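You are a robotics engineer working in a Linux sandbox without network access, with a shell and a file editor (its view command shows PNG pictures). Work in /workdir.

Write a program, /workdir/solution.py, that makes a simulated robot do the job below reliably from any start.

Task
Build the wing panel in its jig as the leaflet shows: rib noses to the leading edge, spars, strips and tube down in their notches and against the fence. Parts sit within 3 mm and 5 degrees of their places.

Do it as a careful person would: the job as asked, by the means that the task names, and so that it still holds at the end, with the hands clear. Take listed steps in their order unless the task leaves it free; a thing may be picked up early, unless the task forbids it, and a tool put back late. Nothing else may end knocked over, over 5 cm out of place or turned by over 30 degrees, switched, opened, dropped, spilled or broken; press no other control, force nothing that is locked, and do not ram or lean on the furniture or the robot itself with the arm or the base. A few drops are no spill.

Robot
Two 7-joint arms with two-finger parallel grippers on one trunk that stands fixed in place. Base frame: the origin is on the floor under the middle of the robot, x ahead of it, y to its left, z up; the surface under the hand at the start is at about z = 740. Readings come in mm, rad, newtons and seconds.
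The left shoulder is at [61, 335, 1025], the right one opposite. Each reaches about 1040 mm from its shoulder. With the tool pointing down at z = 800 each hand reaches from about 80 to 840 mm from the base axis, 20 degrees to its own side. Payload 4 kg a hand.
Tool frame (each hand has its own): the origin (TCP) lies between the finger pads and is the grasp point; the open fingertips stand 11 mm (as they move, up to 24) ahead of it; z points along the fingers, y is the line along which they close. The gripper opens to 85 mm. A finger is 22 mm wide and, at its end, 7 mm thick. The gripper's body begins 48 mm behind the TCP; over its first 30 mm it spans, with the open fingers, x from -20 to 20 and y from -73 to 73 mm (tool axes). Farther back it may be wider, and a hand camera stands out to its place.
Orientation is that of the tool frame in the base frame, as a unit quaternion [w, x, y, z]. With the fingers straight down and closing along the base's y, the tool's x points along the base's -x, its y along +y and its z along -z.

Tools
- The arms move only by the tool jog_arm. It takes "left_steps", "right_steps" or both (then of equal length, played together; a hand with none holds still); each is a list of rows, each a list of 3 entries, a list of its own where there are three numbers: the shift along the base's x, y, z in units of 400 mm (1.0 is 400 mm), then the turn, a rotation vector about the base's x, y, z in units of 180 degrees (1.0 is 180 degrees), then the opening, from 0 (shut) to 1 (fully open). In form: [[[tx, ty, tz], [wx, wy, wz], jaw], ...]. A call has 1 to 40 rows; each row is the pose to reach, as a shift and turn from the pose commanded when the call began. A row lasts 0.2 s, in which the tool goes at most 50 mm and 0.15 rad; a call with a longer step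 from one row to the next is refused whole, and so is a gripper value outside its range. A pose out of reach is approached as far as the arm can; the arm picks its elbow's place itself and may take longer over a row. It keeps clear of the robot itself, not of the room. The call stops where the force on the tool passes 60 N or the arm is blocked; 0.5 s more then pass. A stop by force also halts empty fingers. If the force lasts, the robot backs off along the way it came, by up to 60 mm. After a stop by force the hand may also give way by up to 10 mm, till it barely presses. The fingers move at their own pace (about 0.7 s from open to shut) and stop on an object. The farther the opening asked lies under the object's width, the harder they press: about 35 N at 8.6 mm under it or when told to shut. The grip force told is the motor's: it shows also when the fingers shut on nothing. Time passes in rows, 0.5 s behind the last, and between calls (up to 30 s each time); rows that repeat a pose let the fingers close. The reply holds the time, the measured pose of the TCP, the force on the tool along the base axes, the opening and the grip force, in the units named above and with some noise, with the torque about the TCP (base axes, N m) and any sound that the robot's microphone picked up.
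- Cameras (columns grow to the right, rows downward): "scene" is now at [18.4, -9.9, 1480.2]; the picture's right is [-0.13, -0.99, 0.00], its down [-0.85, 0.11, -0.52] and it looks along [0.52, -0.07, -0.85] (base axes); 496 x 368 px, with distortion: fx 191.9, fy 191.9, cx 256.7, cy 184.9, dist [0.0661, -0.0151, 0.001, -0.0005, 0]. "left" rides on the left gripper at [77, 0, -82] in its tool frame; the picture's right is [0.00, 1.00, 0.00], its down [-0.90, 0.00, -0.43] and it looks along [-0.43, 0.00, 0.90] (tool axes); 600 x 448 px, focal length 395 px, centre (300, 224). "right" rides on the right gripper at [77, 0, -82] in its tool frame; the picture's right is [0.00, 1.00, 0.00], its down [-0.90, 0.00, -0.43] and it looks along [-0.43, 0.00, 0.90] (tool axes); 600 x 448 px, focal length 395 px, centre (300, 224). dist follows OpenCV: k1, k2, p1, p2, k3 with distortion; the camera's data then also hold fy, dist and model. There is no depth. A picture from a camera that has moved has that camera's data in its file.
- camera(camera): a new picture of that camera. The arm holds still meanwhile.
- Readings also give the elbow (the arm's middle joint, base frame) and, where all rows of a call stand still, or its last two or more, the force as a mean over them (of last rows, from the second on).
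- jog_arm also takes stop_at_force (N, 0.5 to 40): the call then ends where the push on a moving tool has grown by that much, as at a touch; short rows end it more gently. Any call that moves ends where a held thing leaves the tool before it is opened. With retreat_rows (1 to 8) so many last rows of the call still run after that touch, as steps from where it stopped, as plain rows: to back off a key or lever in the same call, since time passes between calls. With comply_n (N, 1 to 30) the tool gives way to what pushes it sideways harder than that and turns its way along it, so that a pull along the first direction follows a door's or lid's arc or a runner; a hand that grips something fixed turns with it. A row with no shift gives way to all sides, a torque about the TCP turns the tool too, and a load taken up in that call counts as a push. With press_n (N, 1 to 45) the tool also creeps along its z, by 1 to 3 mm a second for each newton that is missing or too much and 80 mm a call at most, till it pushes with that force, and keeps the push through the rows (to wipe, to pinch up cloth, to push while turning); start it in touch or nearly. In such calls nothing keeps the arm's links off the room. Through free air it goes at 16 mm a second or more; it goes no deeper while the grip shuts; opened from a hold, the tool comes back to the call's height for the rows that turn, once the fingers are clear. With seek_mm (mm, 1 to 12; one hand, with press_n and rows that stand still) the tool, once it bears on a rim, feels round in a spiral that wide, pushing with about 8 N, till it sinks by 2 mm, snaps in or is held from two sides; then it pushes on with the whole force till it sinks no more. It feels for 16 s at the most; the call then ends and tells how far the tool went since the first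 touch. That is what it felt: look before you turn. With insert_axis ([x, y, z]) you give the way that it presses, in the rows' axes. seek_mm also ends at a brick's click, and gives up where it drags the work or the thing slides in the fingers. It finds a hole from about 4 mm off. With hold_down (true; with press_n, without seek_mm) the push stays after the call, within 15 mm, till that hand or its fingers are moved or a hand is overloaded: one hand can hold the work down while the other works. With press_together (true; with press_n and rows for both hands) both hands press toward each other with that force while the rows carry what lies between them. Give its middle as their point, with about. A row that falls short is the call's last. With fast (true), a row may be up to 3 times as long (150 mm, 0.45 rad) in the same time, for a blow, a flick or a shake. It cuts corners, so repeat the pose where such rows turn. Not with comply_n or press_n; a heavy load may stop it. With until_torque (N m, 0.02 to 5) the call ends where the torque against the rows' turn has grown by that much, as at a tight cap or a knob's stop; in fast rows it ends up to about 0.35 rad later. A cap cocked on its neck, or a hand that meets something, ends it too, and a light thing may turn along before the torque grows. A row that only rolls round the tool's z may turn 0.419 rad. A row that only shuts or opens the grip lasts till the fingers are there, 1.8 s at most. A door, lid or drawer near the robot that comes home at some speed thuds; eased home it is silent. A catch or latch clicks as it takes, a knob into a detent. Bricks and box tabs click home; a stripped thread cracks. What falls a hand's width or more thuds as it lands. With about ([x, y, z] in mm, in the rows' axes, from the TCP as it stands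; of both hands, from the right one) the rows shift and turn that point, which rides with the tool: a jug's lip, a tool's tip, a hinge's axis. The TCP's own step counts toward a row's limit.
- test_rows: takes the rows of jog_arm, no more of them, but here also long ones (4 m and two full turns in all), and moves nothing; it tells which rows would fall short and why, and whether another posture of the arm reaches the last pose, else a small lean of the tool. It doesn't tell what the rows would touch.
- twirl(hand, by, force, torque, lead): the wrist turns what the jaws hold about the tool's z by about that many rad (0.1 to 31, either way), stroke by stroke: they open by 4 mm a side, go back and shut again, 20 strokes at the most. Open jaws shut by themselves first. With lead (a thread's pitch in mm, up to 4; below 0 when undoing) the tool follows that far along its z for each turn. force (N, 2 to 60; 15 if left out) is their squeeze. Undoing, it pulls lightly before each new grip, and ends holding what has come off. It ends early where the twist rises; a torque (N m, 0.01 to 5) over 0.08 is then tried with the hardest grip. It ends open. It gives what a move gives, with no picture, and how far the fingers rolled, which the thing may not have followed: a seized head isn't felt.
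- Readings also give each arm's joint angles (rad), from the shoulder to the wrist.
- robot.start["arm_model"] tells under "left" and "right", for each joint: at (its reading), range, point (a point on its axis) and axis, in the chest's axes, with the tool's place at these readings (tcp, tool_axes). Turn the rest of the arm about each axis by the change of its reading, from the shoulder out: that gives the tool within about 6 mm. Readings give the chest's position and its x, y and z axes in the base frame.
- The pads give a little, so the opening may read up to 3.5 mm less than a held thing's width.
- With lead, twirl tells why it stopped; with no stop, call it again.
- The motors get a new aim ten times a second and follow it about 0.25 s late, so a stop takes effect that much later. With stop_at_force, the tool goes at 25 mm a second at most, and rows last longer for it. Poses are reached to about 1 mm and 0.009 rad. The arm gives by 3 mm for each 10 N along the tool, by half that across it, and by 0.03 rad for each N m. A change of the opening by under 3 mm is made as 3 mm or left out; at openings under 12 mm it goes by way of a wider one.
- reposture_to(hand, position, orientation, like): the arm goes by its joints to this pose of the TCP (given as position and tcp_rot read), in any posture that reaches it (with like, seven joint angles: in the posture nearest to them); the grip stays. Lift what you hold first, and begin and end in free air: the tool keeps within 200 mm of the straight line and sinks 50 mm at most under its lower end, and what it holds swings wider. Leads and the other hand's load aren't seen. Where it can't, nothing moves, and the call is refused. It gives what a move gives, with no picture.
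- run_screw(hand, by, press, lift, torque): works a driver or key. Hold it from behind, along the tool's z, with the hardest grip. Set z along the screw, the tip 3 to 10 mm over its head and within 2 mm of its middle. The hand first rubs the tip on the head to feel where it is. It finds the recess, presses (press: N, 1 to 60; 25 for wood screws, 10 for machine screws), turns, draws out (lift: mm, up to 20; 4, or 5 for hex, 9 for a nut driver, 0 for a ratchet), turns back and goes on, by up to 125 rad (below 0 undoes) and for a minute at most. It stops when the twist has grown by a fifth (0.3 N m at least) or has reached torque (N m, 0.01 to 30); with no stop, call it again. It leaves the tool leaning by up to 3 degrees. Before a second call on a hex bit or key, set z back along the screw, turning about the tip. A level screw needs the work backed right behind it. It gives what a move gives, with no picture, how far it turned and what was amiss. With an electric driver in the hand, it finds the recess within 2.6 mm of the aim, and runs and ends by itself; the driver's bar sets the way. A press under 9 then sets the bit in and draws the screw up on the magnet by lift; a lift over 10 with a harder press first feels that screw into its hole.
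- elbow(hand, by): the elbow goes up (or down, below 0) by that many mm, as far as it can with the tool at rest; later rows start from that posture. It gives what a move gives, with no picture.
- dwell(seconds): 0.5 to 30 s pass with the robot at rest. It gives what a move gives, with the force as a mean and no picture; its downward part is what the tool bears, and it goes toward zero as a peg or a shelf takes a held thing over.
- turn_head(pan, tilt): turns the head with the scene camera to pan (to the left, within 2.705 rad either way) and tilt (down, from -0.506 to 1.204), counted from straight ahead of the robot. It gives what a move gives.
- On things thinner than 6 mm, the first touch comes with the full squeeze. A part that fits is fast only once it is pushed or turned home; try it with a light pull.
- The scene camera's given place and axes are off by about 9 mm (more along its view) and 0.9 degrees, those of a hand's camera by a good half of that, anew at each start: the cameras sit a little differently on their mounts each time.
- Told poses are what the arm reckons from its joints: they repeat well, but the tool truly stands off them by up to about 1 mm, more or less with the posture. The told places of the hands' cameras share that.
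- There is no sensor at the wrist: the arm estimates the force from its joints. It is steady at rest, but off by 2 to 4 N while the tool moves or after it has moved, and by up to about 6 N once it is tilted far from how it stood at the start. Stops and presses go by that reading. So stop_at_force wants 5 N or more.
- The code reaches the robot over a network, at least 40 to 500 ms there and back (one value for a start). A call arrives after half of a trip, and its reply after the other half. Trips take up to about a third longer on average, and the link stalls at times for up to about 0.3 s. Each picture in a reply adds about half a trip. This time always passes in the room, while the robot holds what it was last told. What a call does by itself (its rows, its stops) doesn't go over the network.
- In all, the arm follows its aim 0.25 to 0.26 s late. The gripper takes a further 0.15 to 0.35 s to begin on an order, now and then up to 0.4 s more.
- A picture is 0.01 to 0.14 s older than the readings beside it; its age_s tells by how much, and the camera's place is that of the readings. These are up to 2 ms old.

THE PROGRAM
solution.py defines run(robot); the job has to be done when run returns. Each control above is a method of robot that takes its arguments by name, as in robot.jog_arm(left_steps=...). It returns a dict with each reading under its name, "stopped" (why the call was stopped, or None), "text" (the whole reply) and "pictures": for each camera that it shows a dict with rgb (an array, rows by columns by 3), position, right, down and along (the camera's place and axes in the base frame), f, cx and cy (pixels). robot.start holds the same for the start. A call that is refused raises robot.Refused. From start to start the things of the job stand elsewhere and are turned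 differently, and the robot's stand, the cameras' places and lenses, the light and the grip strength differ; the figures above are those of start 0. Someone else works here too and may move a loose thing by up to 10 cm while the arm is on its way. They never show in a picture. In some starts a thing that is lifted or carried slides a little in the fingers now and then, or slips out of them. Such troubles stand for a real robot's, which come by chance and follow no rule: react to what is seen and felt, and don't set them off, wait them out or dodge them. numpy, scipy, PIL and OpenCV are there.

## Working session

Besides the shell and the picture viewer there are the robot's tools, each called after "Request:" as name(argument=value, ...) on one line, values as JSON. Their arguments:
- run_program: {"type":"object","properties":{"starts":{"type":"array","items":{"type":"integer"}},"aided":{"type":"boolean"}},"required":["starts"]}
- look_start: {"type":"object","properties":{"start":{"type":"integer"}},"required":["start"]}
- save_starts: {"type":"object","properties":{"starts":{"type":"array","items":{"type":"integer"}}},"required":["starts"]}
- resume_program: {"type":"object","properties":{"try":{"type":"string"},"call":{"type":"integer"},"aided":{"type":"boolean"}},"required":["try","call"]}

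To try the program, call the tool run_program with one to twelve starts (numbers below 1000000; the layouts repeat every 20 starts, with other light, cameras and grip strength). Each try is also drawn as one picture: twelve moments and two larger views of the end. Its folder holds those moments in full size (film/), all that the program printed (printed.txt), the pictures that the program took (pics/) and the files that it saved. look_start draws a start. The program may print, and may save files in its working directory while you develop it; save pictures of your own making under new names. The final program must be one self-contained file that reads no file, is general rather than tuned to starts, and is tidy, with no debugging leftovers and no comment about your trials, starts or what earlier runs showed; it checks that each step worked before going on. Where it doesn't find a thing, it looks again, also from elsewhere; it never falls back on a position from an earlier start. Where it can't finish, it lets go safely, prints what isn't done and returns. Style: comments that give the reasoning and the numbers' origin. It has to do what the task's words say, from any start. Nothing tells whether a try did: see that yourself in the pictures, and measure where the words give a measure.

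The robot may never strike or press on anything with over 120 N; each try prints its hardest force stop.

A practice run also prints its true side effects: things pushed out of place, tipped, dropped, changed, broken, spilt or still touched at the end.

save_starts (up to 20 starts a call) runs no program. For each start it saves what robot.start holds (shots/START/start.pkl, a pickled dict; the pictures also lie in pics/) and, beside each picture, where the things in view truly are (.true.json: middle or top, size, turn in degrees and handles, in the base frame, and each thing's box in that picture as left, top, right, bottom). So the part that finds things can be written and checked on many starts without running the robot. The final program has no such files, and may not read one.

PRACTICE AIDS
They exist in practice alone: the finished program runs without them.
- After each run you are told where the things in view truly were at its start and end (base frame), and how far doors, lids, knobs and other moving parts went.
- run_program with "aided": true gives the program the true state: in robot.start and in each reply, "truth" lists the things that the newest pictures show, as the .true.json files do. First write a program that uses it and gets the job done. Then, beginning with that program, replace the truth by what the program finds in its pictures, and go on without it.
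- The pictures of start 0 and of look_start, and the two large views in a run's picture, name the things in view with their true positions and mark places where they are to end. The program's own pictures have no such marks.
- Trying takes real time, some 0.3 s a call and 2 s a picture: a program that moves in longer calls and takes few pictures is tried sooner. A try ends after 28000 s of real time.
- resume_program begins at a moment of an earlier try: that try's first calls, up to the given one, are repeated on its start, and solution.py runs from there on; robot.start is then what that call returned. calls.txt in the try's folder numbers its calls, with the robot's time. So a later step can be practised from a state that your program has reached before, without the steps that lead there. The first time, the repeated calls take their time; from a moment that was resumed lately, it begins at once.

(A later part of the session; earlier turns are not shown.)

```bash
cd /workdir && cat src/g_build.py | sed -n 380,700p
```

```text
        return None

    def plan_hand_over(self, load):
        """The other hand's grip and their meeting. The part's own hand takes it as it goes in; the
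        other hand takes it so that the own hand can do that next."""
        part = load.part
        finals = [Grip(part, spot_, 0, hand, lean) for spot_ in part.spots for hand in (0, 180)
                  for lean in sorted(range(-44, 45, 4), key=abs)]
        finals = [grip for grip in finals if self.fits_place(part, grip)]
        giving_back = load.arm.side != part.stock.side
        between = (Grip(part, spot_, 0, hand, lean) for lean in (60, -60, 30, -30)
                   for spot_ in part.holds for hand in (0, 180))
        for grip in finals if giving_back else between:
            if grip.clears(load.grip) and (giving_back or any(f.clears(grip) for f in finals)):
                meeting = self.meeting(load, grip)
                if meeting:
                    return grip, *meeting
        raise Trouble("the hands cannot pass it between them")

    def hand_over(self, load):
        """Passes the part to the other hand, to right it after a fall."""
        giver, taker, part = load.arm, self.other(load.arm), load.part
        if load.grip.flat:
            # The rib tapers, so it may have swung round as the fingers shut.
            seen, clear = fit_solid([giver.look()], part.solid, load.pose,
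                                    part.doubt(3, 2, yaw=12, side=90), load.grip.point)
            if clear[0] > 0.4:
                load.held = giver.pose.inv @ seen
        grip, pose, swivels = self.plan_hand_over(load)
        load.raise_to(FLYING + 30)
        giver.swing(pose @ load.held.inv @ Pose((0, 0, -80)), swivels[giver.side])
        taker.grip(grip.opening + 6)
        taker.swing(pose @ grip.away, swivels[taker.side])
        giver.move(pose @ load.held.inv, pace=20)
        try:
            taker.move(load.pose @ grip.over, pace=10, stop=8)
            seen, clear = self.last_look(taker, part, load.pose, grip)
            plain = clear > 0.4 and part.distance(seen, load.pose) < 10
            taken = self.clasp(taker, part, seen if plain else load.pose, grip)
            if taken is None:
                raise Trouble("the hands are in each other's way")
        except Trouble:
            taker.grip(grip.opening)
            taker.go(pose @ grip.over, pose @ grip.away, pace=10)
            self.park(taker)
            raise
        taken.origin = load.origin
        load.release()
        giver.move(taken.pose @ load.grip.over, taken.pose @ load.grip.away, pace=15)
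        self.park(giver)
        if taken.ready:
            taker.swing(level(-40, part.place.p[1], FLYING + 30) @ taken.held.inv)
        return taken

    def put_back(self, load):
        """Sets the part down where it came from. If this hand cannot, it lays it on the table
        before the board, with the fingers about upright."""
        arm, solid, pose = load.arm, load.part.solid, load.origin
        self.park(self.other(arm))
        if (pose @ load.held.inv).R[2, 2] > -0.7 or not arm.reaches(pose @ load.held.inv):
            yaw, lean, roll = hand_angles(arm.aim.R)
            pose = Pose(R=hand_axes(yaw, *np.clip((lean, roll), -15, 15))) @ load.held
            (x, y, _), lowest = pose(solid.spine.p), pose(solid.corners)[:, 2].min()
            pose = pose.shifted((-180 - x, 100 * arm.sign - y, -BOARD - lowest))
        goal = pose @ load.held.inv
        load.raise_to(CARRY)
        arm.move(goal.shifted((0, 0, CARRY + BOARD)), pace=30)
        arm.settle(goal.shifted((0, 0, 30)))
        arm.go(goal.shifted((0, 0, -1)), pace=3, stop=8)

    def let_go(self):
        """Frees the hands after some trouble. Returns where a part left them, if one did."""
        left_at = None
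        for arm in self.arms.values():
            if arm.load:
                with suppress(Trouble):
                    arm.mind_load()
                    self.put_back(arm.load)
                left_at, arm.load = arm.load.pose, None
            if arm.jaw == 0:
                arm.grip(arm.width + 5)
            if arm.aim.p[2] < FLYING:
                arm.go(arm.aim.shifted((0, 0, FLYING - arm.aim.p[2])), pace=10)
        return left_at

    # -- Putting it in --------------------------------------------------------------------------

    def obstacles(self):
        return FIXTURES + [(part.place, part.solid) for part in self.placed]

    def fingers(self, arm):
        return [(arm.pose, block(*box)) for box in finger_boxes(arm.width)]

    def side_view(self, arm, part, pose):
        """A picture of the part at that pose over the jig, from aslant on the arm's side."""
        # A hand that points far along its forearm cannot turn freely, so aim short of the part.
        short, offset, yaw = (((-70, -40), (-160, -110, 270), 0) if part.stick else
                              ((0, 100 * arm.sign), (-40, 100 * arm.sign, 230), 180))
        view = arm.look_at(pose((*short, 8)), np.array(offset, float), yaw,
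                           pose(part.solid.corners))
        # In such postures the camera points up to half a degree off. The printed lines tell how,
        # until the ribs and edges hide them; by then each kind of view has been taken.
        told = view.camera
        earlier = [(np.linalg.norm(told.gap(old) * np.repeat((1, 5), 3)), skew)
                   for old_arm, old, skew in self.skews if old_arm is arm]
        view.camera = told.nudged(min(earlier, key=lambda e: e[0], default=(0, np.zeros(6)))[1])
        if len(self.placed) < 10:
            covers = [(at, solid.box) for at, solid in self.obstacles() + [(pose, part.solid)]]
            jig, share = fit_jig(view, Pose(), covers, (7, 4, 2), (3.0, 0.5))
            if share > 0.7:
                view.camera = jig.inv @ view.camera
                self.skews.append((arm, told, told.gap(view.camera)))
        return view

    def feel_fence(self, load):
        """Touches the fence with the stick's end, behind the ribs, to learn where that end is."""
        arm, part = load.arm, load.part

        def at(y, z):
            return self.local[arm.side] @ level(-90, part.place.p[1] + y, z) @ load.held.inv

        arm.move(Pose((at(-9, CARRY).p[0], *arm.aim.p[1:]), arm.aim.R), at(-9, CARRY), pace=30)
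        arm.settle(at(-9, HOVER))
        arm.move(at(-9, 28), pace=5, stop=8)
        # The force that the arm reckons may jump by as much as a touch when it sets off, so it
        # pushes again until it gets no farther.
        errors = [np.inf]
        while len(errors) < 3 or errors[-2] - errors[-1] > 1:
            if not arm.go(at(11, 28), pace=0.6, stop=5):
                raise Trouble("its end did not meet the fence")
            errors.append(-(part.place.inv @ self.local[arm.side].inv @ load.pose).p[1])
        error = (errors[-2] + errors[-1]) / 2
        load.held = load.held @ Pose((0, error, 0))
        arm.move(at(-3, 28), at(-3, HOVER), pace=12)
        # A finger has 7.5 mm to spare on either side between two ribs.
        if abs(error) > 6:
            raise Trouble("it is held too near a rib's station")

    def measure(self, load):
        """With the part hovering over its place, finds how it sits in the fingers and where the
        jig is. The hand's own camera looks along the part and cannot tell whether it has slid
        down or tipped, so the other hand looks from the side."""
        arm, part = load.arm, load.part
        local = self.local[arm.side]
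        # Farther forward, it would be seen against the bare table, which has its colour.
        hover = level(min(part.place.p[0], 27), part.place.p[1], HOVER)
        arm.settle(local @ hover @ load.held.inv, 0.15)
        side = self.side_view(self.other(arm), part, hover)
        own = arm.look()
        covers = [(at, solid.box) for at, solid in self.obstacles() + [(load.pose, part.solid)]]
        jig, share = fit_jig(own, local, covers)
        # The arm is not off by more than 1 mm and 0.3 degrees; then too few lines were in view.
        if share > 0.75 and np.all(np.abs(Pose().gap(jig)) < np.repeat((1.0, 0.3), 3)):
            under = hover.p * (1, 1, 0)
            x, y, z = jig(under)
            # Along a stick, the fence has been felt already.
            y = local(under)[1] if part.stick else y
            local = self.local[arm.side] = level(x, y, z, jig.yaw) @ Pose(-under)
        side.camera = local @ side.camera
        point, others = load.grip.point, self.obstacles() + self.fingers(arm)
        doubt = part.doubt(along=0 if part.stick else 4, up=9, pitch=5)
        pose, clear = fit_solid([side], part.solid, load.pose, doubt, point, others)
        if wrong_wood(side, part.kind, pose):
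            self.failed.append(load.origin)
            raise Trouble("the rib that it holds is of the other wood")
        pose = pose if clear[0] > 0.35 else load.pose
        doubt = part.doubt(along=0 if part.stick else 3, across=2.5, yaw=1)
        pose, clear = fit_solid([own], part.solid, pose, doubt, point)
        if part.kind == "tip":
            # It tapers, so it swings in the pads, and from the side that looks like a droop.
            doubt = part.doubt(along=2, across=1, up=3, pitch=2, yaw=1)
            pose, _ = fit_solid([side, own], part.solid, pose, doubt, point, others)
        load.held = arm.pose.inv @ pose
        if part.kind != "tip":
            load.steady(clear[0])

    def lower(self, load):
        """Lowers the part into its place. Returns how far above its goal it stopped."""
        arm, part = load.arm, load.part
        local = self.local[arm.side]
        x, y, seat = part.place.p

        def at(z, aside=0.0):
            # A stick passes the fence's top 2 mm off and closes up to it on the way down. The
            # fence was felt about half a millimetre early, as the hand gives way after a touch.
            back = 2.2 * (z - seat) / (44 - seat) - 0.4 if part.stick else 0.0
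            return local @ level(x + aside, y - back, z) @ load.held.inv

        tips = load.held.inv([(-11, 0, FINGERTIP), (11, 0, FINGERTIP)])[:, 2].min()
        goal = max(seat, part.floor - tips)
        aside = detour = 0.0
        if part.kind in ("leading", "trailing"):
            # An edge that grazed a rib's end would tip the rib out. So it comes down outboard, onto
            # the horns of its saddles, and closes in from there.
            aside, detour = 3.0 * np.sign(x), seat + 1
        elif part.rib and any(done.kind == "leading" for done in self.placed):
            # A rib that goes back in between the edges first passes the top of the taller one.
            aside, detour = -1.5, seat + 11.5
        arm.settle(at(44, aside), 0.25 if part.rib else 0.12)
        if aside:
            touched = arm.go(at(detour, aside), pace=2.5, stop=6)
            height = (local.inv @ load.pose).p[2]
            if height > seat + 13:
                return height - goal
            arm.move(at(height + (1.5 if touched else 0), 0.2))
        # Go on till it is felt to sit, even if that is deeper than the pictures said.
        arm.go(at(max(seat - 10, part.floor - tips)), pace=2.5, stop=8)
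        return (local.inv @ load.pose).p[2] - goal

    def insert(self, load):
        part = load.part
        for _ in range(3):
            if part.stick:
                self.feel_fence(load)
            else:
                load.arm.move(level(*part.place.p[:2], part.carry) @ load.held.inv, pace=30)
            self.measure(load)
            # A part that misses its slots stands on their rims, 7 mm or more too high. The tip is
            # let go when it is only 3 mm down its pegs.
            if self.lower(load) < (2.2 if part.kind == "tip" else 4):
                return load.release()
            load.raise_to(part.carry)
        raise Trouble("it does not go into its place")

    def seated(self, part):
        """Whether a look from the side shows the part down in its place."""
        arm = self.arms["right"]
        self.park(self.other(arm))
        view = self.side_view(arm, part, part.place)
        # Edges of the jig run near by, so a pose farther off has to show clearly better.
        close, wide = (fit_solid([view], part.solid, part.place, part.doubt(3, up=up, pitch=pitch),
                                 others=self.obstacles()) for up, pitch in ((2.5, 0.5), (9, 3)))
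        pose, clear = wide if wide[1][0] > close[1][0] + 0.1 else close
        # A rib shows by its notches. This view sets sticks up to 2 mm short of the fence.
        return (clear[int(part.rib)] > 0.4 and abs(pose.p[2] - part.place.p[2]) < 2.3
                and part.distance(pose, part.place) < 3.5)

    def misplacement(self, part):
        """How far from its place the part lies, by a look from all round; infinite if it does not
        show there. One view alone takes a millimetre sideways for two in height."""
        with suppress(Trouble):
            views = self.look_round(self.arms[part.stock.side], part, part.place)
            pose, clear = fit_solid(views, part.solid, part.place, part.doubt(3, 2, 3, 4, 0.5, 0.3),
                                    part.solid.spine.p, self.obstacles())
            if clear[0] > 0.42 and clear[1] > 0.33:
                return part.distance(pose, part.place)
        return np.inf

    # -- The whole job --------------------------------------------------------------------------

    def install(self, part, near=None):
        self.tried, self.failed, self.shoved = [], [], False
        leeway = 2.3
        for _ in range(ATTEMPTS):
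            try:
                # The look from the side may have been a poor one, or it has fallen into its place.
                over_place = near and np.linalg.norm((near.p - part.place.p)[:2]) < 30
                if over_place and self.misplacement(part) < leeway:
                    return
                near = self.find(part, near)
                off = part.distance(near, part.place)
                if off < leeway:
                    return
                # These looks are up to 1.5 mm off, so a part that stays near the limit will do.
                leeway += 0.4 * (off < 4)
                self.failed.append(near)
                load = self.pick(part, near)
                self.failed.pop()
                load.raise_to(part.carry)
                while not load.ready:
                    load = self.hand_over(load)
                self.insert(load)
                if self.seated(part):
                    return
                near = part.place
            except (Trouble, self.robot.Refused) as trouble:
                print(f"{part.name}: {trouble}")
                near = self.let_go() or near
        raise Trouble(f"the {part.name} could not be put in")

    def check_ribs(self):
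        """The ribs weigh next to nothing, so the edges may have unseated one. It can be put back as
        long as nothing lies on it."""
        for rib in [part for part in self.placed if part.rib]:
            self.placed.remove(rib)
            if not self.seated(rib):
                self.install(rib, rib.place)
            self.placed.append(rib)

    def build(self):
        self.prepare()
        for part in self.parts:
            self.install(part)
            self.placed.append(part)
            if part.kind == "trailing":
                self.check_ribs()


def run(robot):
    builder = Builder(robot)
    try:
        builder.build()
    except (Trouble, robot.Refused) as trouble:
        missing = [part.name for part in builder.parts if part not in builder.placed]
        print(f"Stopped: {trouble}. Not done: {', '.join(missing)}.")
    for arm in builder.arms.values():
        with suppress(Trouble):
            builder.park(arm)
```

Request:
run_program(starts=[200,201,202,203,204,205,206,207,208,209,210,211], aided=false)

```text
start 200: the program ran to its end; ended at 1313 s after 642 calls; force stops 0; side effects: none; picture: runs/029_start200/film.png
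truly, at the start (base frame, mm): plywood rib middle [519.0, -417.0, 769.0], turned -99.0 degrees; plywood rib middle [540.0, -281.0, 769.0], turned -99.0 degrees; plywood rib middle [529.0, -349.0, 769.0], turned -99.0 degrees; balsa rib middle [543.0, -258.0, 769.0], turned -99.0 degrees; balsa rib middle [536.0, -304.0, 769.0], turned -99.0 degrees; balsa rib middle [533.0, -326.0, 769.0], turned -99.0 degrees; balsa rib middle [526.0, -372.0, 769.0], turned -99.0 degrees; balsa rib middle [523.0, -394.0, 769.0], turned -99.0 degrees; balsa rib middle [516.0, -440.0, 769.0], turned -99.0 degrees; trailing edge middle [565.0, 375.0, 756.0], turned 0.0 degrees; leading edge middle [566.0, 333.0, 759.0], turned 0.0 degrees; carbon strip middle [566.0, 301.0, 755.0], turned 0.0 degrees; spruce spar middle [566.0, 272.0, 756.0], turned 0.0 degrees; carbon strip middle [566.0, 243.0, 755.0], turned 0.0 degrees; spruce spar middle [566.0, 214.0, 756.0], turned 0.0 degrees; brass joiner tube middle [318.0, 36.0, 744.0], turned 83.0 degrees
truly, at the end (base frame, mm): plywood rib middle [506.0, 75.0, 775.0], turned -90.0 degrees; plywood rib middle [506.0, 155.0, 775.0], turned -90.0 degrees; plywood rib middle [506.0, 115.0, 775.0], turned -90.0 degrees; balsa rib middle [506.0, 35.0, 775.0], turned -90.0 degrees; balsa rib middle [506.0, -5.0, 775.0], turned -90.0 degrees; balsa rib middle [506.0, -45.0, 775.0], turned -90.0 degrees; balsa rib middle [506.0, -85.0, 775.0], turned -90.0 degrees; balsa rib middle [506.0, -165.0, 775.0], turned -90.0 degrees; balsa rib middle [506.0, -125.0, 775.0], turned -90.0 degrees; trailing edge middle [418.0, -4.0, 766.0], turned -90.0 degrees; leading edge middle [588.0, -4.0, 769.0], turned -90.0 degrees; carbon strip middle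 [468.0, -4.0, 778.0], turned -90.0 degrees; spruce spar middle [533.0, -4.0, 785.0], turned -90.0 degrees; carbon strip middle [561.0, -4.0, 782.0], turned -90.0 degrees; spruce spar middle [533.0, -4.0, 766.0], turned -90.0 degrees; brass joiner tube middle [505.0, 111.0, 779.0], turned 90.0 degrees

start 201: the program ran to its end; ended at 1795 s after 794 calls; force stops 0; side effects: none; picture: runs/029_start201/film.png
truly, at the start (base frame, mm): plywood rib middle [381.0, -456.0, 769.0], turned -92.0 degrees; plywood rib middle [385.0, -318.0, 769.0], turned -92.0 degrees; plywood rib middle [383.0, -387.0, 769.0], turned -92.0 degrees; balsa rib middle [386.0, -295.0, 769.0], turned -92.0 degrees; balsa rib middle [384.0, -341.0, 769.0], turned -92.0 degrees; balsa rib middle [384.0, -364.0, 769.0], turned -92.0 degrees; balsa rib middle [382.0, -410.0, 769.0], turned -92.0 degrees; balsa rib middle [381.0, -433.0, 769.0], turned -92.0 degrees; balsa rib middle [380.0, -479.0, 769.0], turned -92.0 degrees; trailing edge middle [447.0, 368.0, 756.0], turned -5.0 degrees; leading edge middle [443.0, 326.0, 759.0], turned -5.0 degrees; carbon strip middle [441.0, 294.0, 755.0], turned -5.0 degrees; spruce spar middle [438.0, 266.0, 756.0], turned -5.0 degrees; carbon strip middle [436.0, 237.0, 755.0], turned -5.0 degrees; spruce spar middle [433.0, 208.0, 756.0], turned -5.0 degrees; brass joiner tube middle [318.0, 89.0, 744.0], turned 133.0 degrees
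truly, at the end (base frame, mm): plywood rib middle [506.0, 25.0, 775.0], turned -90.0 degrees; plywood rib middle [506.0, 105.0, 775.0], turned -90.0 degrees; plywood rib middle [506.0, 65.0, 775.0], turned -90.0 degrees; balsa rib middle [506.0, -15.0, 775.0], turned -90.0 degrees; balsa rib middle [506.0, -55.0, 775.0], turned -90.0 degrees; balsa rib middle [506.0, -95.0, 775.0], turned -90.0 degrees; balsa rib middle [506.0, -135.0, 775.0], turned -90.0 degrees; balsa rib middle [506.0, -215.0, 775.0], turned -90.0 degrees; balsa rib middle [506.0, -175.0, 775.0], turned -90.0 degrees; trailing edge middle [418.0, -54.0, 766.0], turned -90.0 degrees; leading edge middle [588.0, -54.0, 769.0], turned -90.0 degrees; carbon strip middle [468.0, -54.0, 778.0], turned -90.0 degrees; spruce spar middle [533.0, -54.0, 785.0], turned -90.0 degrees; carbon strip middle [561.0, -54.0, 782.0], turned -90.0 degrees; spruce spar middle [533.0, -55.0, 766.0], turned -90.0 degrees; brass joiner tube middle [505.0, 61.0, 779.0], turned 90.0 degrees
rib 2: it does not go into its place

start 202: the program ran to its end; ended at 3797 s after 1456 calls; force stops 0; side effects: none; picture: runs/029_start202/film.png
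truly, at the start (base frame, mm): plywood rib middle [543.0, -302.0, 769.0], turned -90.0 degrees; plywood rib middle [542.0, -164.0, 769.0], turned -90.0 degrees; plywood rib middle [542.0, -233.0, 769.0], turned -90.0 degrees; balsa rib middle [542.0, -141.0, 769.0], turned -90.0 degrees; balsa rib middle [542.0, -187.0, 769.0], turned -90.0 degrees; balsa rib middle [542.0, -210.0, 769.0], turned -90.0 degrees; balsa rib middle [542.0, -256.0, 769.0], turned -90.0 degrees; balsa rib middle [542.0, -279.0, 769.0], turned -90.0 degrees; balsa rib middle [543.0, -325.0, 769.0], turned -90.0 degrees; trailing edge middle [593.0, 482.0, 756.0], turned -2.0 degrees; leading edge middle [565.0, 432.0, 759.0], turned 178.0 degrees; carbon strip middle [590.0, 408.0, 755.0], turned -2.0 degrees; spruce spar middle [589.0, 379.0, 756.0], turned -2.0 degrees; carbon strip middle [588.0, 350.0, 755.0], turned -2.0 degrees; spruce spar middle [586.0, 321.0, 756.0], turned -2.0 degrees; brass joiner tube middle [408.0, 120.0, 744.0], turned -113.0 degrees
truly, at the end (base frame, mm): plywood rib middle [607.0, 175.0, 775.0], turned -90.0 degrees; plywood rib middle [606.0, 255.0, 775.0], turned -90.0 degrees; plywood rib middle [606.0, 215.0, 775.0], turned -90.0 degrees; balsa rib middle [607.0, 135.0, 775.0], turned -90.0 degrees; balsa rib middle [606.0, 95.0, 775.0], turned -90.0 degrees; balsa rib middle [604.0, 52.0, 781.0], turned -93.0 degrees; balsa rib middle [606.0, 15.0, 775.0], turned -90.0 degrees; balsa rib middle [607.0, -25.0, 775.0], turned -90.0 degrees; balsa rib middle [606.0, -61.0, 781.0], turned -86.0 degrees; trailing edge middle [518.0, 93.0, 770.0], turned -90.0 degrees; leading edge middle [688.0, 96.0, 769.0], turned -90.0 degrees; carbon strip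 middle [590.0, 408.0, 755.0], turned -2.0 degrees; spruce spar middle [589.0, 379.0, 756.0], turned -2.0 degrees; carbon strip middle [588.0, 350.0, 755.0], turned -2.0 degrees; spruce spar middle [633.0, 96.0, 766.0], turned -90.0 degrees; brass joiner tube middle [605.0, 211.0, 779.0], turned 91.0 degrees
wing tip: it slipped out of the fingers
wing tip: the fingers shut to 0.0 mm, not 27.4
wing tip: the fingers shut to 0.0 mm, not 27.4
wing tip: the fingers shut to 19.5 mm, not 23.1
wing tip: the fingers shut to 0.0 mm, not 27.4
wing tip: the hands cannot pass it between them
wing tip: it no longer lies where it was
Stopped: the wing tip could not be put in. Not done: wing tip, top spar, front strip, rear strip.

start 203: the program ran to its end; ended at 1500 s after 661 calls; force stops 0; side effects: none; picture: runs/029_start203/film.png
truly, at the start (base frame, mm): plywood rib middle [502.0, -543.0, 769.0], turned -106.0 degrees; plywood rib middle [540.0, -410.0, 769.0], turned -106.0 degrees; plywood rib middle [521.0, -476.0, 769.0], turned -106.0 degrees; balsa rib middle [546.0, -388.0, 769.0], turned -106.0 degrees; balsa rib middle [533.0, -432.0, 769.0], turned -106.0 degrees; balsa rib middle [527.0, -454.0, 769.0], turned -106.0 degrees; balsa rib middle [515.0, -499.0, 769.0], turned -106.0 degrees; balsa rib middle [509.0, -521.0, 769.0], turned -106.0 degrees; balsa rib middle [496.0, -565.0, 769.0], turned -106.0 degrees; trailing edge middle [501.0, 308.0, 756.0], turned 2.0 degrees; leading edge middle [502.0, 266.0, 759.0], turned 2.0 degrees; carbon strip middle [503.0, 234.0, 755.0], turned 2.0 degrees; spruce spar middle [504.0, 205.0, 756.0], turned 2.0 degrees; carbon strip middle [505.0, 177.0, 755.0], turned 2.0 degrees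; spruce spar middle [506.0, 148.0, 756.0], turned 2.0 degrees; brass joiner tube middle [355.0, 67.0, 744.0], turned -66.0 degrees
truly, at the end (base frame, mm): plywood rib middle [556.0, -25.0, 775.0], turned -90.0 degrees; plywood rib middle [556.0, 55.0, 775.0], turned -90.0 degrees; plywood rib middle [556.0, 15.0, 775.0], turned -90.0 degrees; balsa rib middle [556.0, -65.0, 775.0], turned -90.0 degrees; balsa rib middle [556.0, -105.0, 775.0], turned -90.0 degrees; balsa rib middle [557.0, -145.0, 775.0], turned -90.0 degrees; balsa rib middle [557.0, -185.0, 775.0], turned -90.0 degrees; balsa rib middle [557.0, -225.0, 775.0], turned -90.0 degrees; balsa rib middle [557.0, -265.0, 775.0], turned -90.0 degrees; trailing edge middle [468.0, -104.0, 766.0], turned -90.0 degrees; leading edge middle [638.0, -104.0, 769.0], turned -90.0 degrees; carbon strip middle [519.0, -104.0, 778.0], turned -90.0 degrees; spruce spar middle [584.0, -104.0, 785.0], turned -90.0 degrees; carbon strip middle [612.0, -104.0, 782.0], turned -90.0 degrees; spruce spar middle [583.0, -104.0, 766.0], turned -90.0 degrees; brass joiner tube middle [555.0, 11.0, 779.0], turned -90.0 degrees

start 204: the program ran to its end; ended at 1536 s after 682 calls; force stops 0; side effects: none; picture: runs/029_start204/film.png
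truly, at the start (base frame, mm): plywood rib middle [444.0, -399.0, 769.0], turned -76.0 degrees; plywood rib middle [411.0, -265.0, 769.0], turned -76.0 degrees; plywood rib middle [427.0, -332.0, 769.0], turned -76.0 degrees; balsa rib middle [406.0, -243.0, 769.0], turned -76.0 degrees; balsa rib middle [417.0, -287.0, 769.0], turned -76.0 degrees; balsa rib middle [422.0, -310.0, 769.0], turned -76.0 degrees; balsa rib middle [433.0, -355.0, 769.0], turned -76.0 degrees; balsa rib middle [438.0, -377.0, 769.0], turned -76.0 degrees; balsa rib middle [449.0, -422.0, 769.0], turned -76.0 degrees; trailing edge middle [402.0, 418.0, 756.0], turned 1.0 degrees; leading edge middle [403.0, 376.0, 759.0], turned 1.0 degrees; carbon strip middle [404.0, 344.0, 755.0], turned 1.0 degrees; spruce spar middle [404.0, 315.0, 756.0], turned 1.0 degrees; carbon strip middle [405.0, 286.0, 755.0], turned 1.0 degrees; spruce spar middle [406.0, 257.0, 756.0], turned 1.0 degrees; brass joiner tube middle [288.0, 131.0, 744.0], turned 15.0 degrees
truly, at the end (base frame, mm): plywood rib middle [456.0, 125.0, 775.0], turned -90.0 degrees; plywood rib middle [456.0, 205.0, 775.0], turned -90.0 degrees; plywood rib middle [456.0, 165.0, 775.0], turned -90.0 degrees; balsa rib middle [456.0, 85.0, 775.0], turned -90.0 degrees; balsa rib middle [456.0, 5.0, 775.0], turned -90.0 degrees; balsa rib middle [456.0, -115.0, 775.0], turned -90.0 degrees; balsa rib middle [456.0, 45.0, 775.0], turned -90.0 degrees; balsa rib middle [456.0, -35.0, 775.0], turned -90.0 degrees; balsa rib middle [456.0, -75.0, 775.0], turned -90.0 degrees; trailing edge middle [368.0, 46.0, 766.0], turned -90.0 degrees; leading edge middle [538.0, 46.0, 769.0], turned -90.0 degrees; carbon strip middle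 [418.0, 46.0, 778.0], turned -90.0 degrees; spruce spar middle [483.0, 46.0, 785.0], turned -90.0 degrees; carbon strip middle [511.0, 46.0, 782.0], turned -90.0 degrees; spruce spar middle [483.0, 46.0, 766.0], turned -90.0 degrees; brass joiner tube middle [455.0, 161.0, 779.0], turned -90.0 degrees
wing tip: it no longer lies where it was

start 205: the program ran to its end; ended at 1606 s after 741 calls; force stops 0; side effects: none; picture: runs/029_start205/film.png
truly, at the start (base frame, mm): plywood rib middle [406.0, -322.0, 769.0], turned -91.0 degrees; plywood rib middle [407.0, -184.0, 769.0], turned -91.0 degrees; plywood rib middle [406.0, -253.0, 769.0], turned -91.0 degrees; balsa rib middle [408.0, -161.0, 769.0], turned -91.0 degrees; balsa rib middle [407.0, -207.0, 769.0], turned -91.0 degrees; balsa rib middle [407.0, -230.0, 769.0], turned -91.0 degrees; balsa rib middle [406.0, -276.0, 769.0], turned -91.0 degrees; balsa rib middle [406.0, -299.0, 769.0], turned -91.0 degrees; balsa rib middle [405.0, -345.0, 769.0], turned -91.0 degrees; trailing edge middle [480.0, 492.0, 756.0], turned 14.0 degrees; leading edge middle [491.0, 452.0, 759.0], turned 14.0 degrees; carbon strip middle [499.0, 421.0, 755.0], turned 14.0 degrees; spruce spar middle [506.0, 393.0, 756.0], turned 14.0 degrees; carbon strip middle [513.0, 364.0, 755.0], turned 14.0 degrees; spruce spar middle [520.0, 336.0, 756.0], turned 14.0 degrees; brass joiner tube middle [319.0, 174.0, 744.0], turned -27.0 degrees
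truly, at the end (base frame, mm): plywood rib middle [506.0, 175.0, 775.0], turned -90.0 degrees; plywood rib middle [506.0, 255.0, 775.0], turned -90.0 degrees; plywood rib middle [506.0, 215.0, 775.0], turned -90.0 degrees; balsa rib middle [506.0, 135.0, 775.0], turned -90.0 degrees; balsa rib middle [506.0, 95.0, 775.0], turned -90.0 degrees; balsa rib middle [506.0, 55.0, 775.0], turned -90.0 degrees; balsa rib middle [506.0, -64.0, 775.0], turned -90.0 degrees; balsa rib middle [506.0, -25.0, 775.0], turned -90.0 degrees; trailing edge middle [418.0, 96.0, 766.0], turned -90.0 degrees; leading edge middle [588.0, 96.0, 769.0], turned -90.0 degrees; carbon strip middle [468.0, 96.0, 778.0], turned -90.0 degrees; spruce spar middle [533.0, 96.0, 785.0], turned -90.0 degrees; carbon strip middle [561.0, 96.0, 782.0], turned -90.0 degrees; spruce spar middle [533.0, 96.0, 766.0], turned -90.0 degrees; brass joiner tube middle [505.0, 211.0, 779.0], turned -90.0 degrees; wing tip middle [499.0, -87.0, 768.0], turned -90.0 degrees
rib 1: it slipped out of the fingers
rib 7: it slipped out of the fingers

start 206: the program ran to its end; ended at 1407 s after 698 calls; force stops 0; side effects: none; picture: runs/029_start206/film.png
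truly, at the start (base frame, mm): plywood rib middle [663.0, -550.0, 769.0], turned -117.0 degrees; plywood rib middle [726.0, -427.0, 769.0], turned -117.0 degrees; plywood rib middle [694.0, -489.0, 769.0], turned -117.0 degrees; balsa rib middle [737.0, -407.0, 769.0], turned -117.0 degrees; balsa rib middle [716.0, -448.0, 769.0], turned -117.0 degrees; balsa rib middle [705.0, -468.0, 769.0], turned -117.0 degrees; balsa rib middle [684.0, -509.0, 769.0], turned -117.0 degrees; balsa rib middle [673.0, -530.0, 769.0], turned -117.0 degrees; balsa rib middle [652.0, -570.0, 769.0], turned -117.0 degrees; trailing edge middle [627.0, 304.0, 756.0], turned -1.0 degrees; leading edge middle [626.0, 262.0, 759.0], turned -1.0 degrees; carbon strip middle [626.0, 230.0, 755.0], turned -1.0 degrees; spruce spar middle [625.0, 201.0, 756.0], turned -1.0 degrees; carbon strip middle [625.0, 172.0, 755.0], turned -1.0 degrees; spruce spar middle [625.0, 143.0, 756.0], turned -1.0 degrees; brass joiner tube middle [485.0, -60.0, 744.0], turned 118.0 degrees
truly, at the end (base frame, mm): plywood rib middle [656.0, 15.0, 775.0], turned -90.0 degrees; plywood rib middle [656.0, -25.0, 775.0], turned -90.0 degrees; plywood rib middle [656.0, 55.0, 775.0], turned -90.0 degrees; balsa rib middle [656.0, -64.0, 775.0], turned -90.0 degrees; balsa rib middle [656.0, -265.0, 775.0], turned -90.0 degrees; balsa rib middle [656.0, -105.0, 775.0], turned -90.0 degrees; balsa rib middle [656.0, -145.0, 775.0], turned -90.0 degrees; balsa rib middle [656.0, -185.0, 775.0], turned -90.0 degrees; balsa rib middle [656.0, -225.0, 775.0], turned -90.0 degrees; trailing edge middle [568.0, -104.0, 766.0], turned -90.0 degrees; leading edge middle [738.0, -104.0, 769.0], turned -90.0 degrees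; carbon strip middle [618.0, -104.0, 778.0], turned -90.0 degrees; spruce spar middle [683.0, -104.0, 785.0], turned -90.0 degrees; carbon strip middle [711.0, -104.0, 782.0], turned -90.0 degrees; spruce spar middle [683.0, -104.0, 766.0], turned -90.0 degrees; brass joiner tube middle [655.0, 11.0, 779.0], turned 90.0 degrees

start 207: the program ran to its end; ended at 1403 s after 697 calls; force stops 0; side effects: none; picture: runs/029_start207/film.png
truly, at the start (base frame, mm): plywood rib middle [596.0, -392.0, 769.0], turned -96.0 degrees; plywood rib middle [611.0, -255.0, 769.0], turned -96.0 degrees; plywood rib middle [604.0, -324.0, 769.0], turned -96.0 degrees; balsa rib middle [614.0, -232.0, 769.0], turned -96.0 degrees; balsa rib middle [609.0, -278.0, 769.0], turned -96.0 degrees; balsa rib middle [606.0, -301.0, 769.0], turned -96.0 degrees; balsa rib middle [601.0, -347.0, 769.0], turned -96.0 degrees; balsa rib middle [599.0, -369.0, 769.0], turned -96.0 degrees; balsa rib middle [593.0, -415.0, 769.0], turned -96.0 degrees; trailing edge middle [627.0, 438.0, 756.0], turned -2.0 degrees; leading edge middle [625.0, 396.0, 759.0], turned -2.0 degrees; carbon strip middle [624.0, 364.0, 755.0], turned -2.0 degrees; spruce spar middle [622.0, 335.0, 756.0], turned -2.0 degrees; carbon strip middle [621.0, 306.0, 755.0], turned -2.0 degrees; spruce spar middle [620.0, 277.0, 756.0], turned -2.0 degrees; brass joiner tube middle [459.0, 190.0, 744.0], turned -78.0 degrees
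truly, at the end (base frame, mm): plywood rib middle [656.0, 165.0, 775.0], turned -90.0 degrees; plywood rib middle [656.0, 205.0, 775.0], turned -90.0 degrees; plywood rib middle [656.0, 125.0, 775.0], turned -90.0 degrees; balsa rib middle [656.0, 85.0, 775.0], turned -90.0 degrees; balsa rib middle [656.0, 45.0, 775.0], turned -90.0 degrees; balsa rib middle [656.0, 5.0, 775.0], turned -90.0 degrees; balsa rib middle [656.0, -75.0, 775.0], turned -90.0 degrees; balsa rib middle [656.0, -115.0, 775.0], turned -90.0 degrees; trailing edge middle [568.0, 46.0, 766.0], turned -90.0 degrees; leading edge middle [738.0, 46.0, 769.0], turned -90.0 degrees; carbon strip middle [618.0, 46.0, 778.0], turned -90.0 degrees; spruce spar middle [683.0, 46.0, 785.0], turned -90.0 degrees; carbon strip middle [711.0, 46.0, 782.0], turned -90.0 degrees; spruce spar middle [683.0, 46.0, 766.0], turned -90.0 degrees; brass joiner tube middle [655.0, 161.0, 779.0], turned -90.0 degrees; wing tip middle [649.0, -137.0, 768.0], turned -90.0 degrees
rib 1: it slipped out of the fingers

start 208: the program ran to its end; ended at 1662 s after 712 calls; force stops 0; side effects: none; picture: runs/029_start208/film.png
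truly, at the start (base frame, mm): plywood rib middle [502.0, -459.0, 769.0], turned -79.0 degrees; plywood rib middle [476.0, -323.0, 769.0], turned -79.0 degrees; plywood rib middle [489.0, -391.0, 769.0], turned -79.0 degrees; balsa rib middle [472.0, -301.0, 769.0], turned -79.0 degrees; balsa rib middle [481.0, -346.0, 769.0], turned -79.0 degrees; balsa rib middle [485.0, -369.0, 769.0], turned -79.0 degrees; balsa rib middle [494.0, -414.0, 769.0], turned -79.0 degrees; balsa rib middle [498.0, -436.0, 769.0], turned -79.0 degrees; balsa rib middle [507.0, -482.0, 769.0], turned -79.0 degrees; trailing edge middle [460.0, 410.0, 756.0], turned -3.0 degrees; leading edge middle [458.0, 368.0, 759.0], turned -3.0 degrees; carbon strip middle [456.0, 336.0, 755.0], turned -3.0 degrees; spruce spar middle [454.0, 307.0, 756.0], turned -3.0 degrees; carbon strip middle [452.0, 278.0, 755.0], turned -3.0 degrees; spruce spar middle [451.0, 250.0, 756.0], turned -3.0 degrees; brass joiner tube middle [308.0, 148.0, 744.0], turned 22.0 degrees
truly, at the end (base frame, mm): plywood rib middle [505.0, 115.0, 775.0], turned -90.0 degrees; plywood rib middle [505.0, 155.0, 775.0], turned -90.0 degrees; plywood rib middle [506.0, 75.0, 775.0], turned -90.0 degrees; balsa rib middle [506.0, 35.0, 775.0], turned -90.0 degrees; balsa rib middle [506.0, -5.0, 775.0], turned -90.0 degrees; balsa rib middle [506.0, -165.0, 775.0], turned -90.0 degrees; balsa rib middle [506.0, -45.0, 775.0], turned -90.0 degrees; balsa rib middle [506.0, -85.0, 775.0], turned -90.0 degrees; balsa rib middle [506.0, -125.0, 775.0], turned -90.0 degrees; trailing edge middle [418.0, -4.0, 766.0], turned -90.0 degrees; leading edge middle [588.0, -4.0, 769.0], turned -90.0 degrees; carbon strip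 middle [468.0, -4.0, 778.0], turned -90.0 degrees; spruce spar middle [532.0, -4.0, 785.0], turned -90.0 degrees; carbon strip middle [560.0, -4.0, 782.0], turned -90.0 degrees; spruce spar middle [533.0, -4.0, 766.0], turned -90.0 degrees; brass joiner tube middle [504.0, 111.0, 779.0], turned -90.0 degrees

start 209: the program ran to its end; ended at 1595 s after 771 calls; force stops 0; side effects: none; picture: runs/029_start209/film.png
truly, at the start (base frame, mm): plywood rib middle [496.0, -539.0, 769.0], turned -103.0 degrees; plywood rib middle [526.0, -404.0, 769.0], turned -103.0 degrees; plywood rib middle [511.0, -471.0, 769.0], turned -103.0 degrees; balsa rib middle [532.0, -382.0, 769.0], turned -103.0 degrees; balsa rib middle [521.0, -427.0, 769.0], turned -103.0 degrees; balsa rib middle [516.0, -449.0, 769.0], turned -103.0 degrees; balsa rib middle [506.0, -494.0, 769.0], turned -103.0 degrees; balsa rib middle [501.0, -516.0, 769.0], turned -103.0 degrees; balsa rib middle [491.0, -561.0, 769.0], turned -103.0 degrees; trailing edge middle [601.0, 298.0, 756.0], turned -9.0 degrees; leading edge middle [594.0, 257.0, 759.0], turned -9.0 degrees; carbon strip middle [589.0, 225.0, 755.0], turned -9.0 degrees; spruce spar middle [584.0, 197.0, 756.0], turned -9.0 degrees; carbon strip middle [580.0, 168.0, 755.0], turned -9.0 degrees; spruce spar middle [575.0, 139.0, 756.0], turned -9.0 degrees; brass joiner tube middle [415.0, -22.0, 744.0], turned 146.0 degrees
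truly, at the end (base frame, mm): plywood rib middle [607.0, -25.0, 775.0], turned -90.0 degrees; plywood rib middle [606.0, 55.0, 775.0], turned -90.0 degrees; plywood rib middle [606.0, 15.0, 775.0], turned -90.0 degrees; balsa rib middle [607.0, -65.0, 775.0], turned -90.0 degrees; balsa rib middle [607.0, -105.0, 775.0], turned -90.0 degrees; balsa rib middle [607.0, -145.0, 775.0], turned -90.0 degrees; balsa rib middle [607.0, -185.0, 775.0], turned -90.0 degrees; balsa rib middle [607.0, -225.0, 775.0], turned -90.0 degrees; balsa rib middle [607.0, -265.0, 775.0], turned -90.0 degrees; trailing edge middle [518.0, -104.0, 766.0], turned -90.0 degrees; leading edge middle [688.0, -104.0, 769.0], turned -90.0 degrees; carbon strip middle [569.0, -104.0, 778.0], turned -90.0 degrees; spruce spar middle [634.0, -104.0, 785.0], turned -90.0 degrees; carbon strip middle [662.0, -104.0, 782.0], turned -90.0 degrees; spruce spar middle [633.0, -104.0, 766.0], turned -90.0 degrees; brass joiner tube middle [606.0, 11.0, 779.0], turned 90.0 degrees

start 210: the program ran to its end; ended at 1344 s after 665 calls; force stops 0; side effects: none; picture: runs/029_start210/film.png
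truly, at the start (base frame, mm): plywood rib middle [577.0, -476.0, 769.0], turned -90.0 degrees; plywood rib middle [576.0, -338.0, 769.0], turned -90.0 degrees; plywood rib middle [576.0, -407.0, 769.0], turned -90.0 degrees; balsa rib middle [576.0, -315.0, 769.0], turned -90.0 degrees; balsa rib middle [576.0, -361.0, 769.0], turned -90.0 degrees; balsa rib middle [576.0, -384.0, 769.0], turned -90.0 degrees; balsa rib middle [577.0, -430.0, 769.0], turned -90.0 degrees; balsa rib middle [577.0, -453.0, 769.0], turned -90.0 degrees; balsa rib middle [577.0, -499.0, 769.0], turned -90.0 degrees; trailing edge middle [592.0, 352.0, 756.0], turned -3.0 degrees; leading edge middle [591.0, 310.0, 759.0], turned -3.0 degrees; carbon strip middle [589.0, 278.0, 755.0], turned -3.0 degrees; spruce spar middle [588.0, 249.0, 756.0], turned -3.0 degrees; carbon strip middle [586.0, 220.0, 755.0], turned -3.0 degrees; spruce spar middle [585.0, 191.0, 756.0], turned -3.0 degrees; brass joiner tube middle [480.0, 30.0, 744.0], turned 46.0 degrees
truly, at the end (base frame, mm): plywood rib middle [656.0, 25.0, 775.0], turned -90.0 degrees; plywood rib middle [656.0, 105.0, 775.0], turned -90.0 degrees; plywood rib middle [656.0, 65.0, 775.0], turned -90.0 degrees; balsa rib middle [656.0, -15.0, 775.0], turned -90.0 degrees; balsa rib middle [656.0, -55.0, 775.0], turned -90.0 degrees; balsa rib middle [656.0, -175.0, 775.0], turned -90.0 degrees; balsa rib middle [656.0, -95.0, 775.0], turned -90.0 degrees; balsa rib middle [655.0, -215.0, 775.0], turned -90.0 degrees; balsa rib middle [656.0, -135.0, 775.0], turned -90.0 degrees; trailing edge middle [568.0, -54.0, 766.0], turned -90.0 degrees; leading edge middle [738.0, -54.0, 769.0], turned -90.0 degrees; carbon strip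 middle [617.0, -54.0, 778.0], turned -90.0 degrees; spruce spar middle [682.0, -54.0, 785.0], turned -90.0 degrees; carbon strip middle [711.0, -54.0, 782.0], turned -90.0 degrees; spruce spar middle [683.0, -54.0, 766.0], turned -90.0 degrees; brass joiner tube middle [655.0, 61.0, 779.0], turned -90.0 degrees

start 211: the program ran to its end; ended at 1584 s after 742 calls; force stops 0; side effects: none; picture: runs/029_start211/film.png
truly, at the start (base frame, mm): plywood rib middle [636.0, -436.0, 769.0], turned -66.0 degrees; plywood rib middle [580.0, -310.0, 769.0], turned -66.0 degrees; plywood rib middle [608.0, -373.0, 769.0], turned -66.0 degrees; balsa rib middle [571.0, -289.0, 769.0], turned -66.0 degrees; balsa rib middle [590.0, -331.0, 769.0], turned -66.0 degrees; balsa rib middle [599.0, -352.0, 769.0], turned -66.0 degrees; balsa rib middle [618.0, -394.0, 769.0], turned -66.0 degrees; balsa rib middle [627.0, -415.0, 769.0], turned -66.0 degrees; balsa rib middle [646.0, -457.0, 769.0], turned -66.0 degrees; trailing edge middle [575.0, 405.0, 756.0], turned 0.0 degrees; leading edge middle [575.0, 363.0, 759.0], turned 0.0 degrees; carbon strip middle [575.0, 331.0, 755.0], turned 0.0 degrees; spruce spar middle [574.0, 302.0, 756.0], turned 0.0 degrees; carbon strip middle [574.0, 273.0, 755.0], turned 0.0 degrees; spruce spar middle [574.0, 244.0, 756.0], turned 0.0 degrees; brass joiner tube middle [447.0, -86.0, 744.0], turned 117.0 degrees
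truly, at the end (base frame, mm): plywood rib middle [606.0, 76.0, 775.0], turned -90.0 degrees; plywood rib middle [606.0, 155.0, 775.0], turned -90.0 degrees; plywood rib middle [606.0, 115.0, 775.0], turned -90.0 degrees; balsa rib middle [606.0, 35.0, 775.0], turned -90.0 degrees; balsa rib middle [605.0, -165.0, 775.0], turned -90.0 degrees; balsa rib middle [606.0, -5.0, 775.0], turned -90.0 degrees; balsa rib middle [606.0, -45.0, 775.0], turned -90.0 degrees; balsa rib middle [606.0, -85.0, 775.0], turned -90.0 degrees; balsa rib middle [605.0, -125.0, 775.0], turned -90.0 degrees; trailing edge middle [518.0, -4.0, 766.0], turned -90.0 degrees; leading edge middle [688.0, -4.0, 769.0], turned -90.0 degrees; carbon strip middle [567.0, -4.0, 778.0], turned -90.0 degrees; spruce spar middle [633.0, -4.0, 785.0], turned -90.0 degrees; carbon strip middle [661.0, -4.0, 782.0], turned -90.0 degrees; spruce spar middle [633.0, -4.0, 766.0], turned -90.0 degrees; brass joiner tube middle [605.0, 111.0, 779.0], turned 90.0 degrees
wing tip: it no longer lies where it was
```

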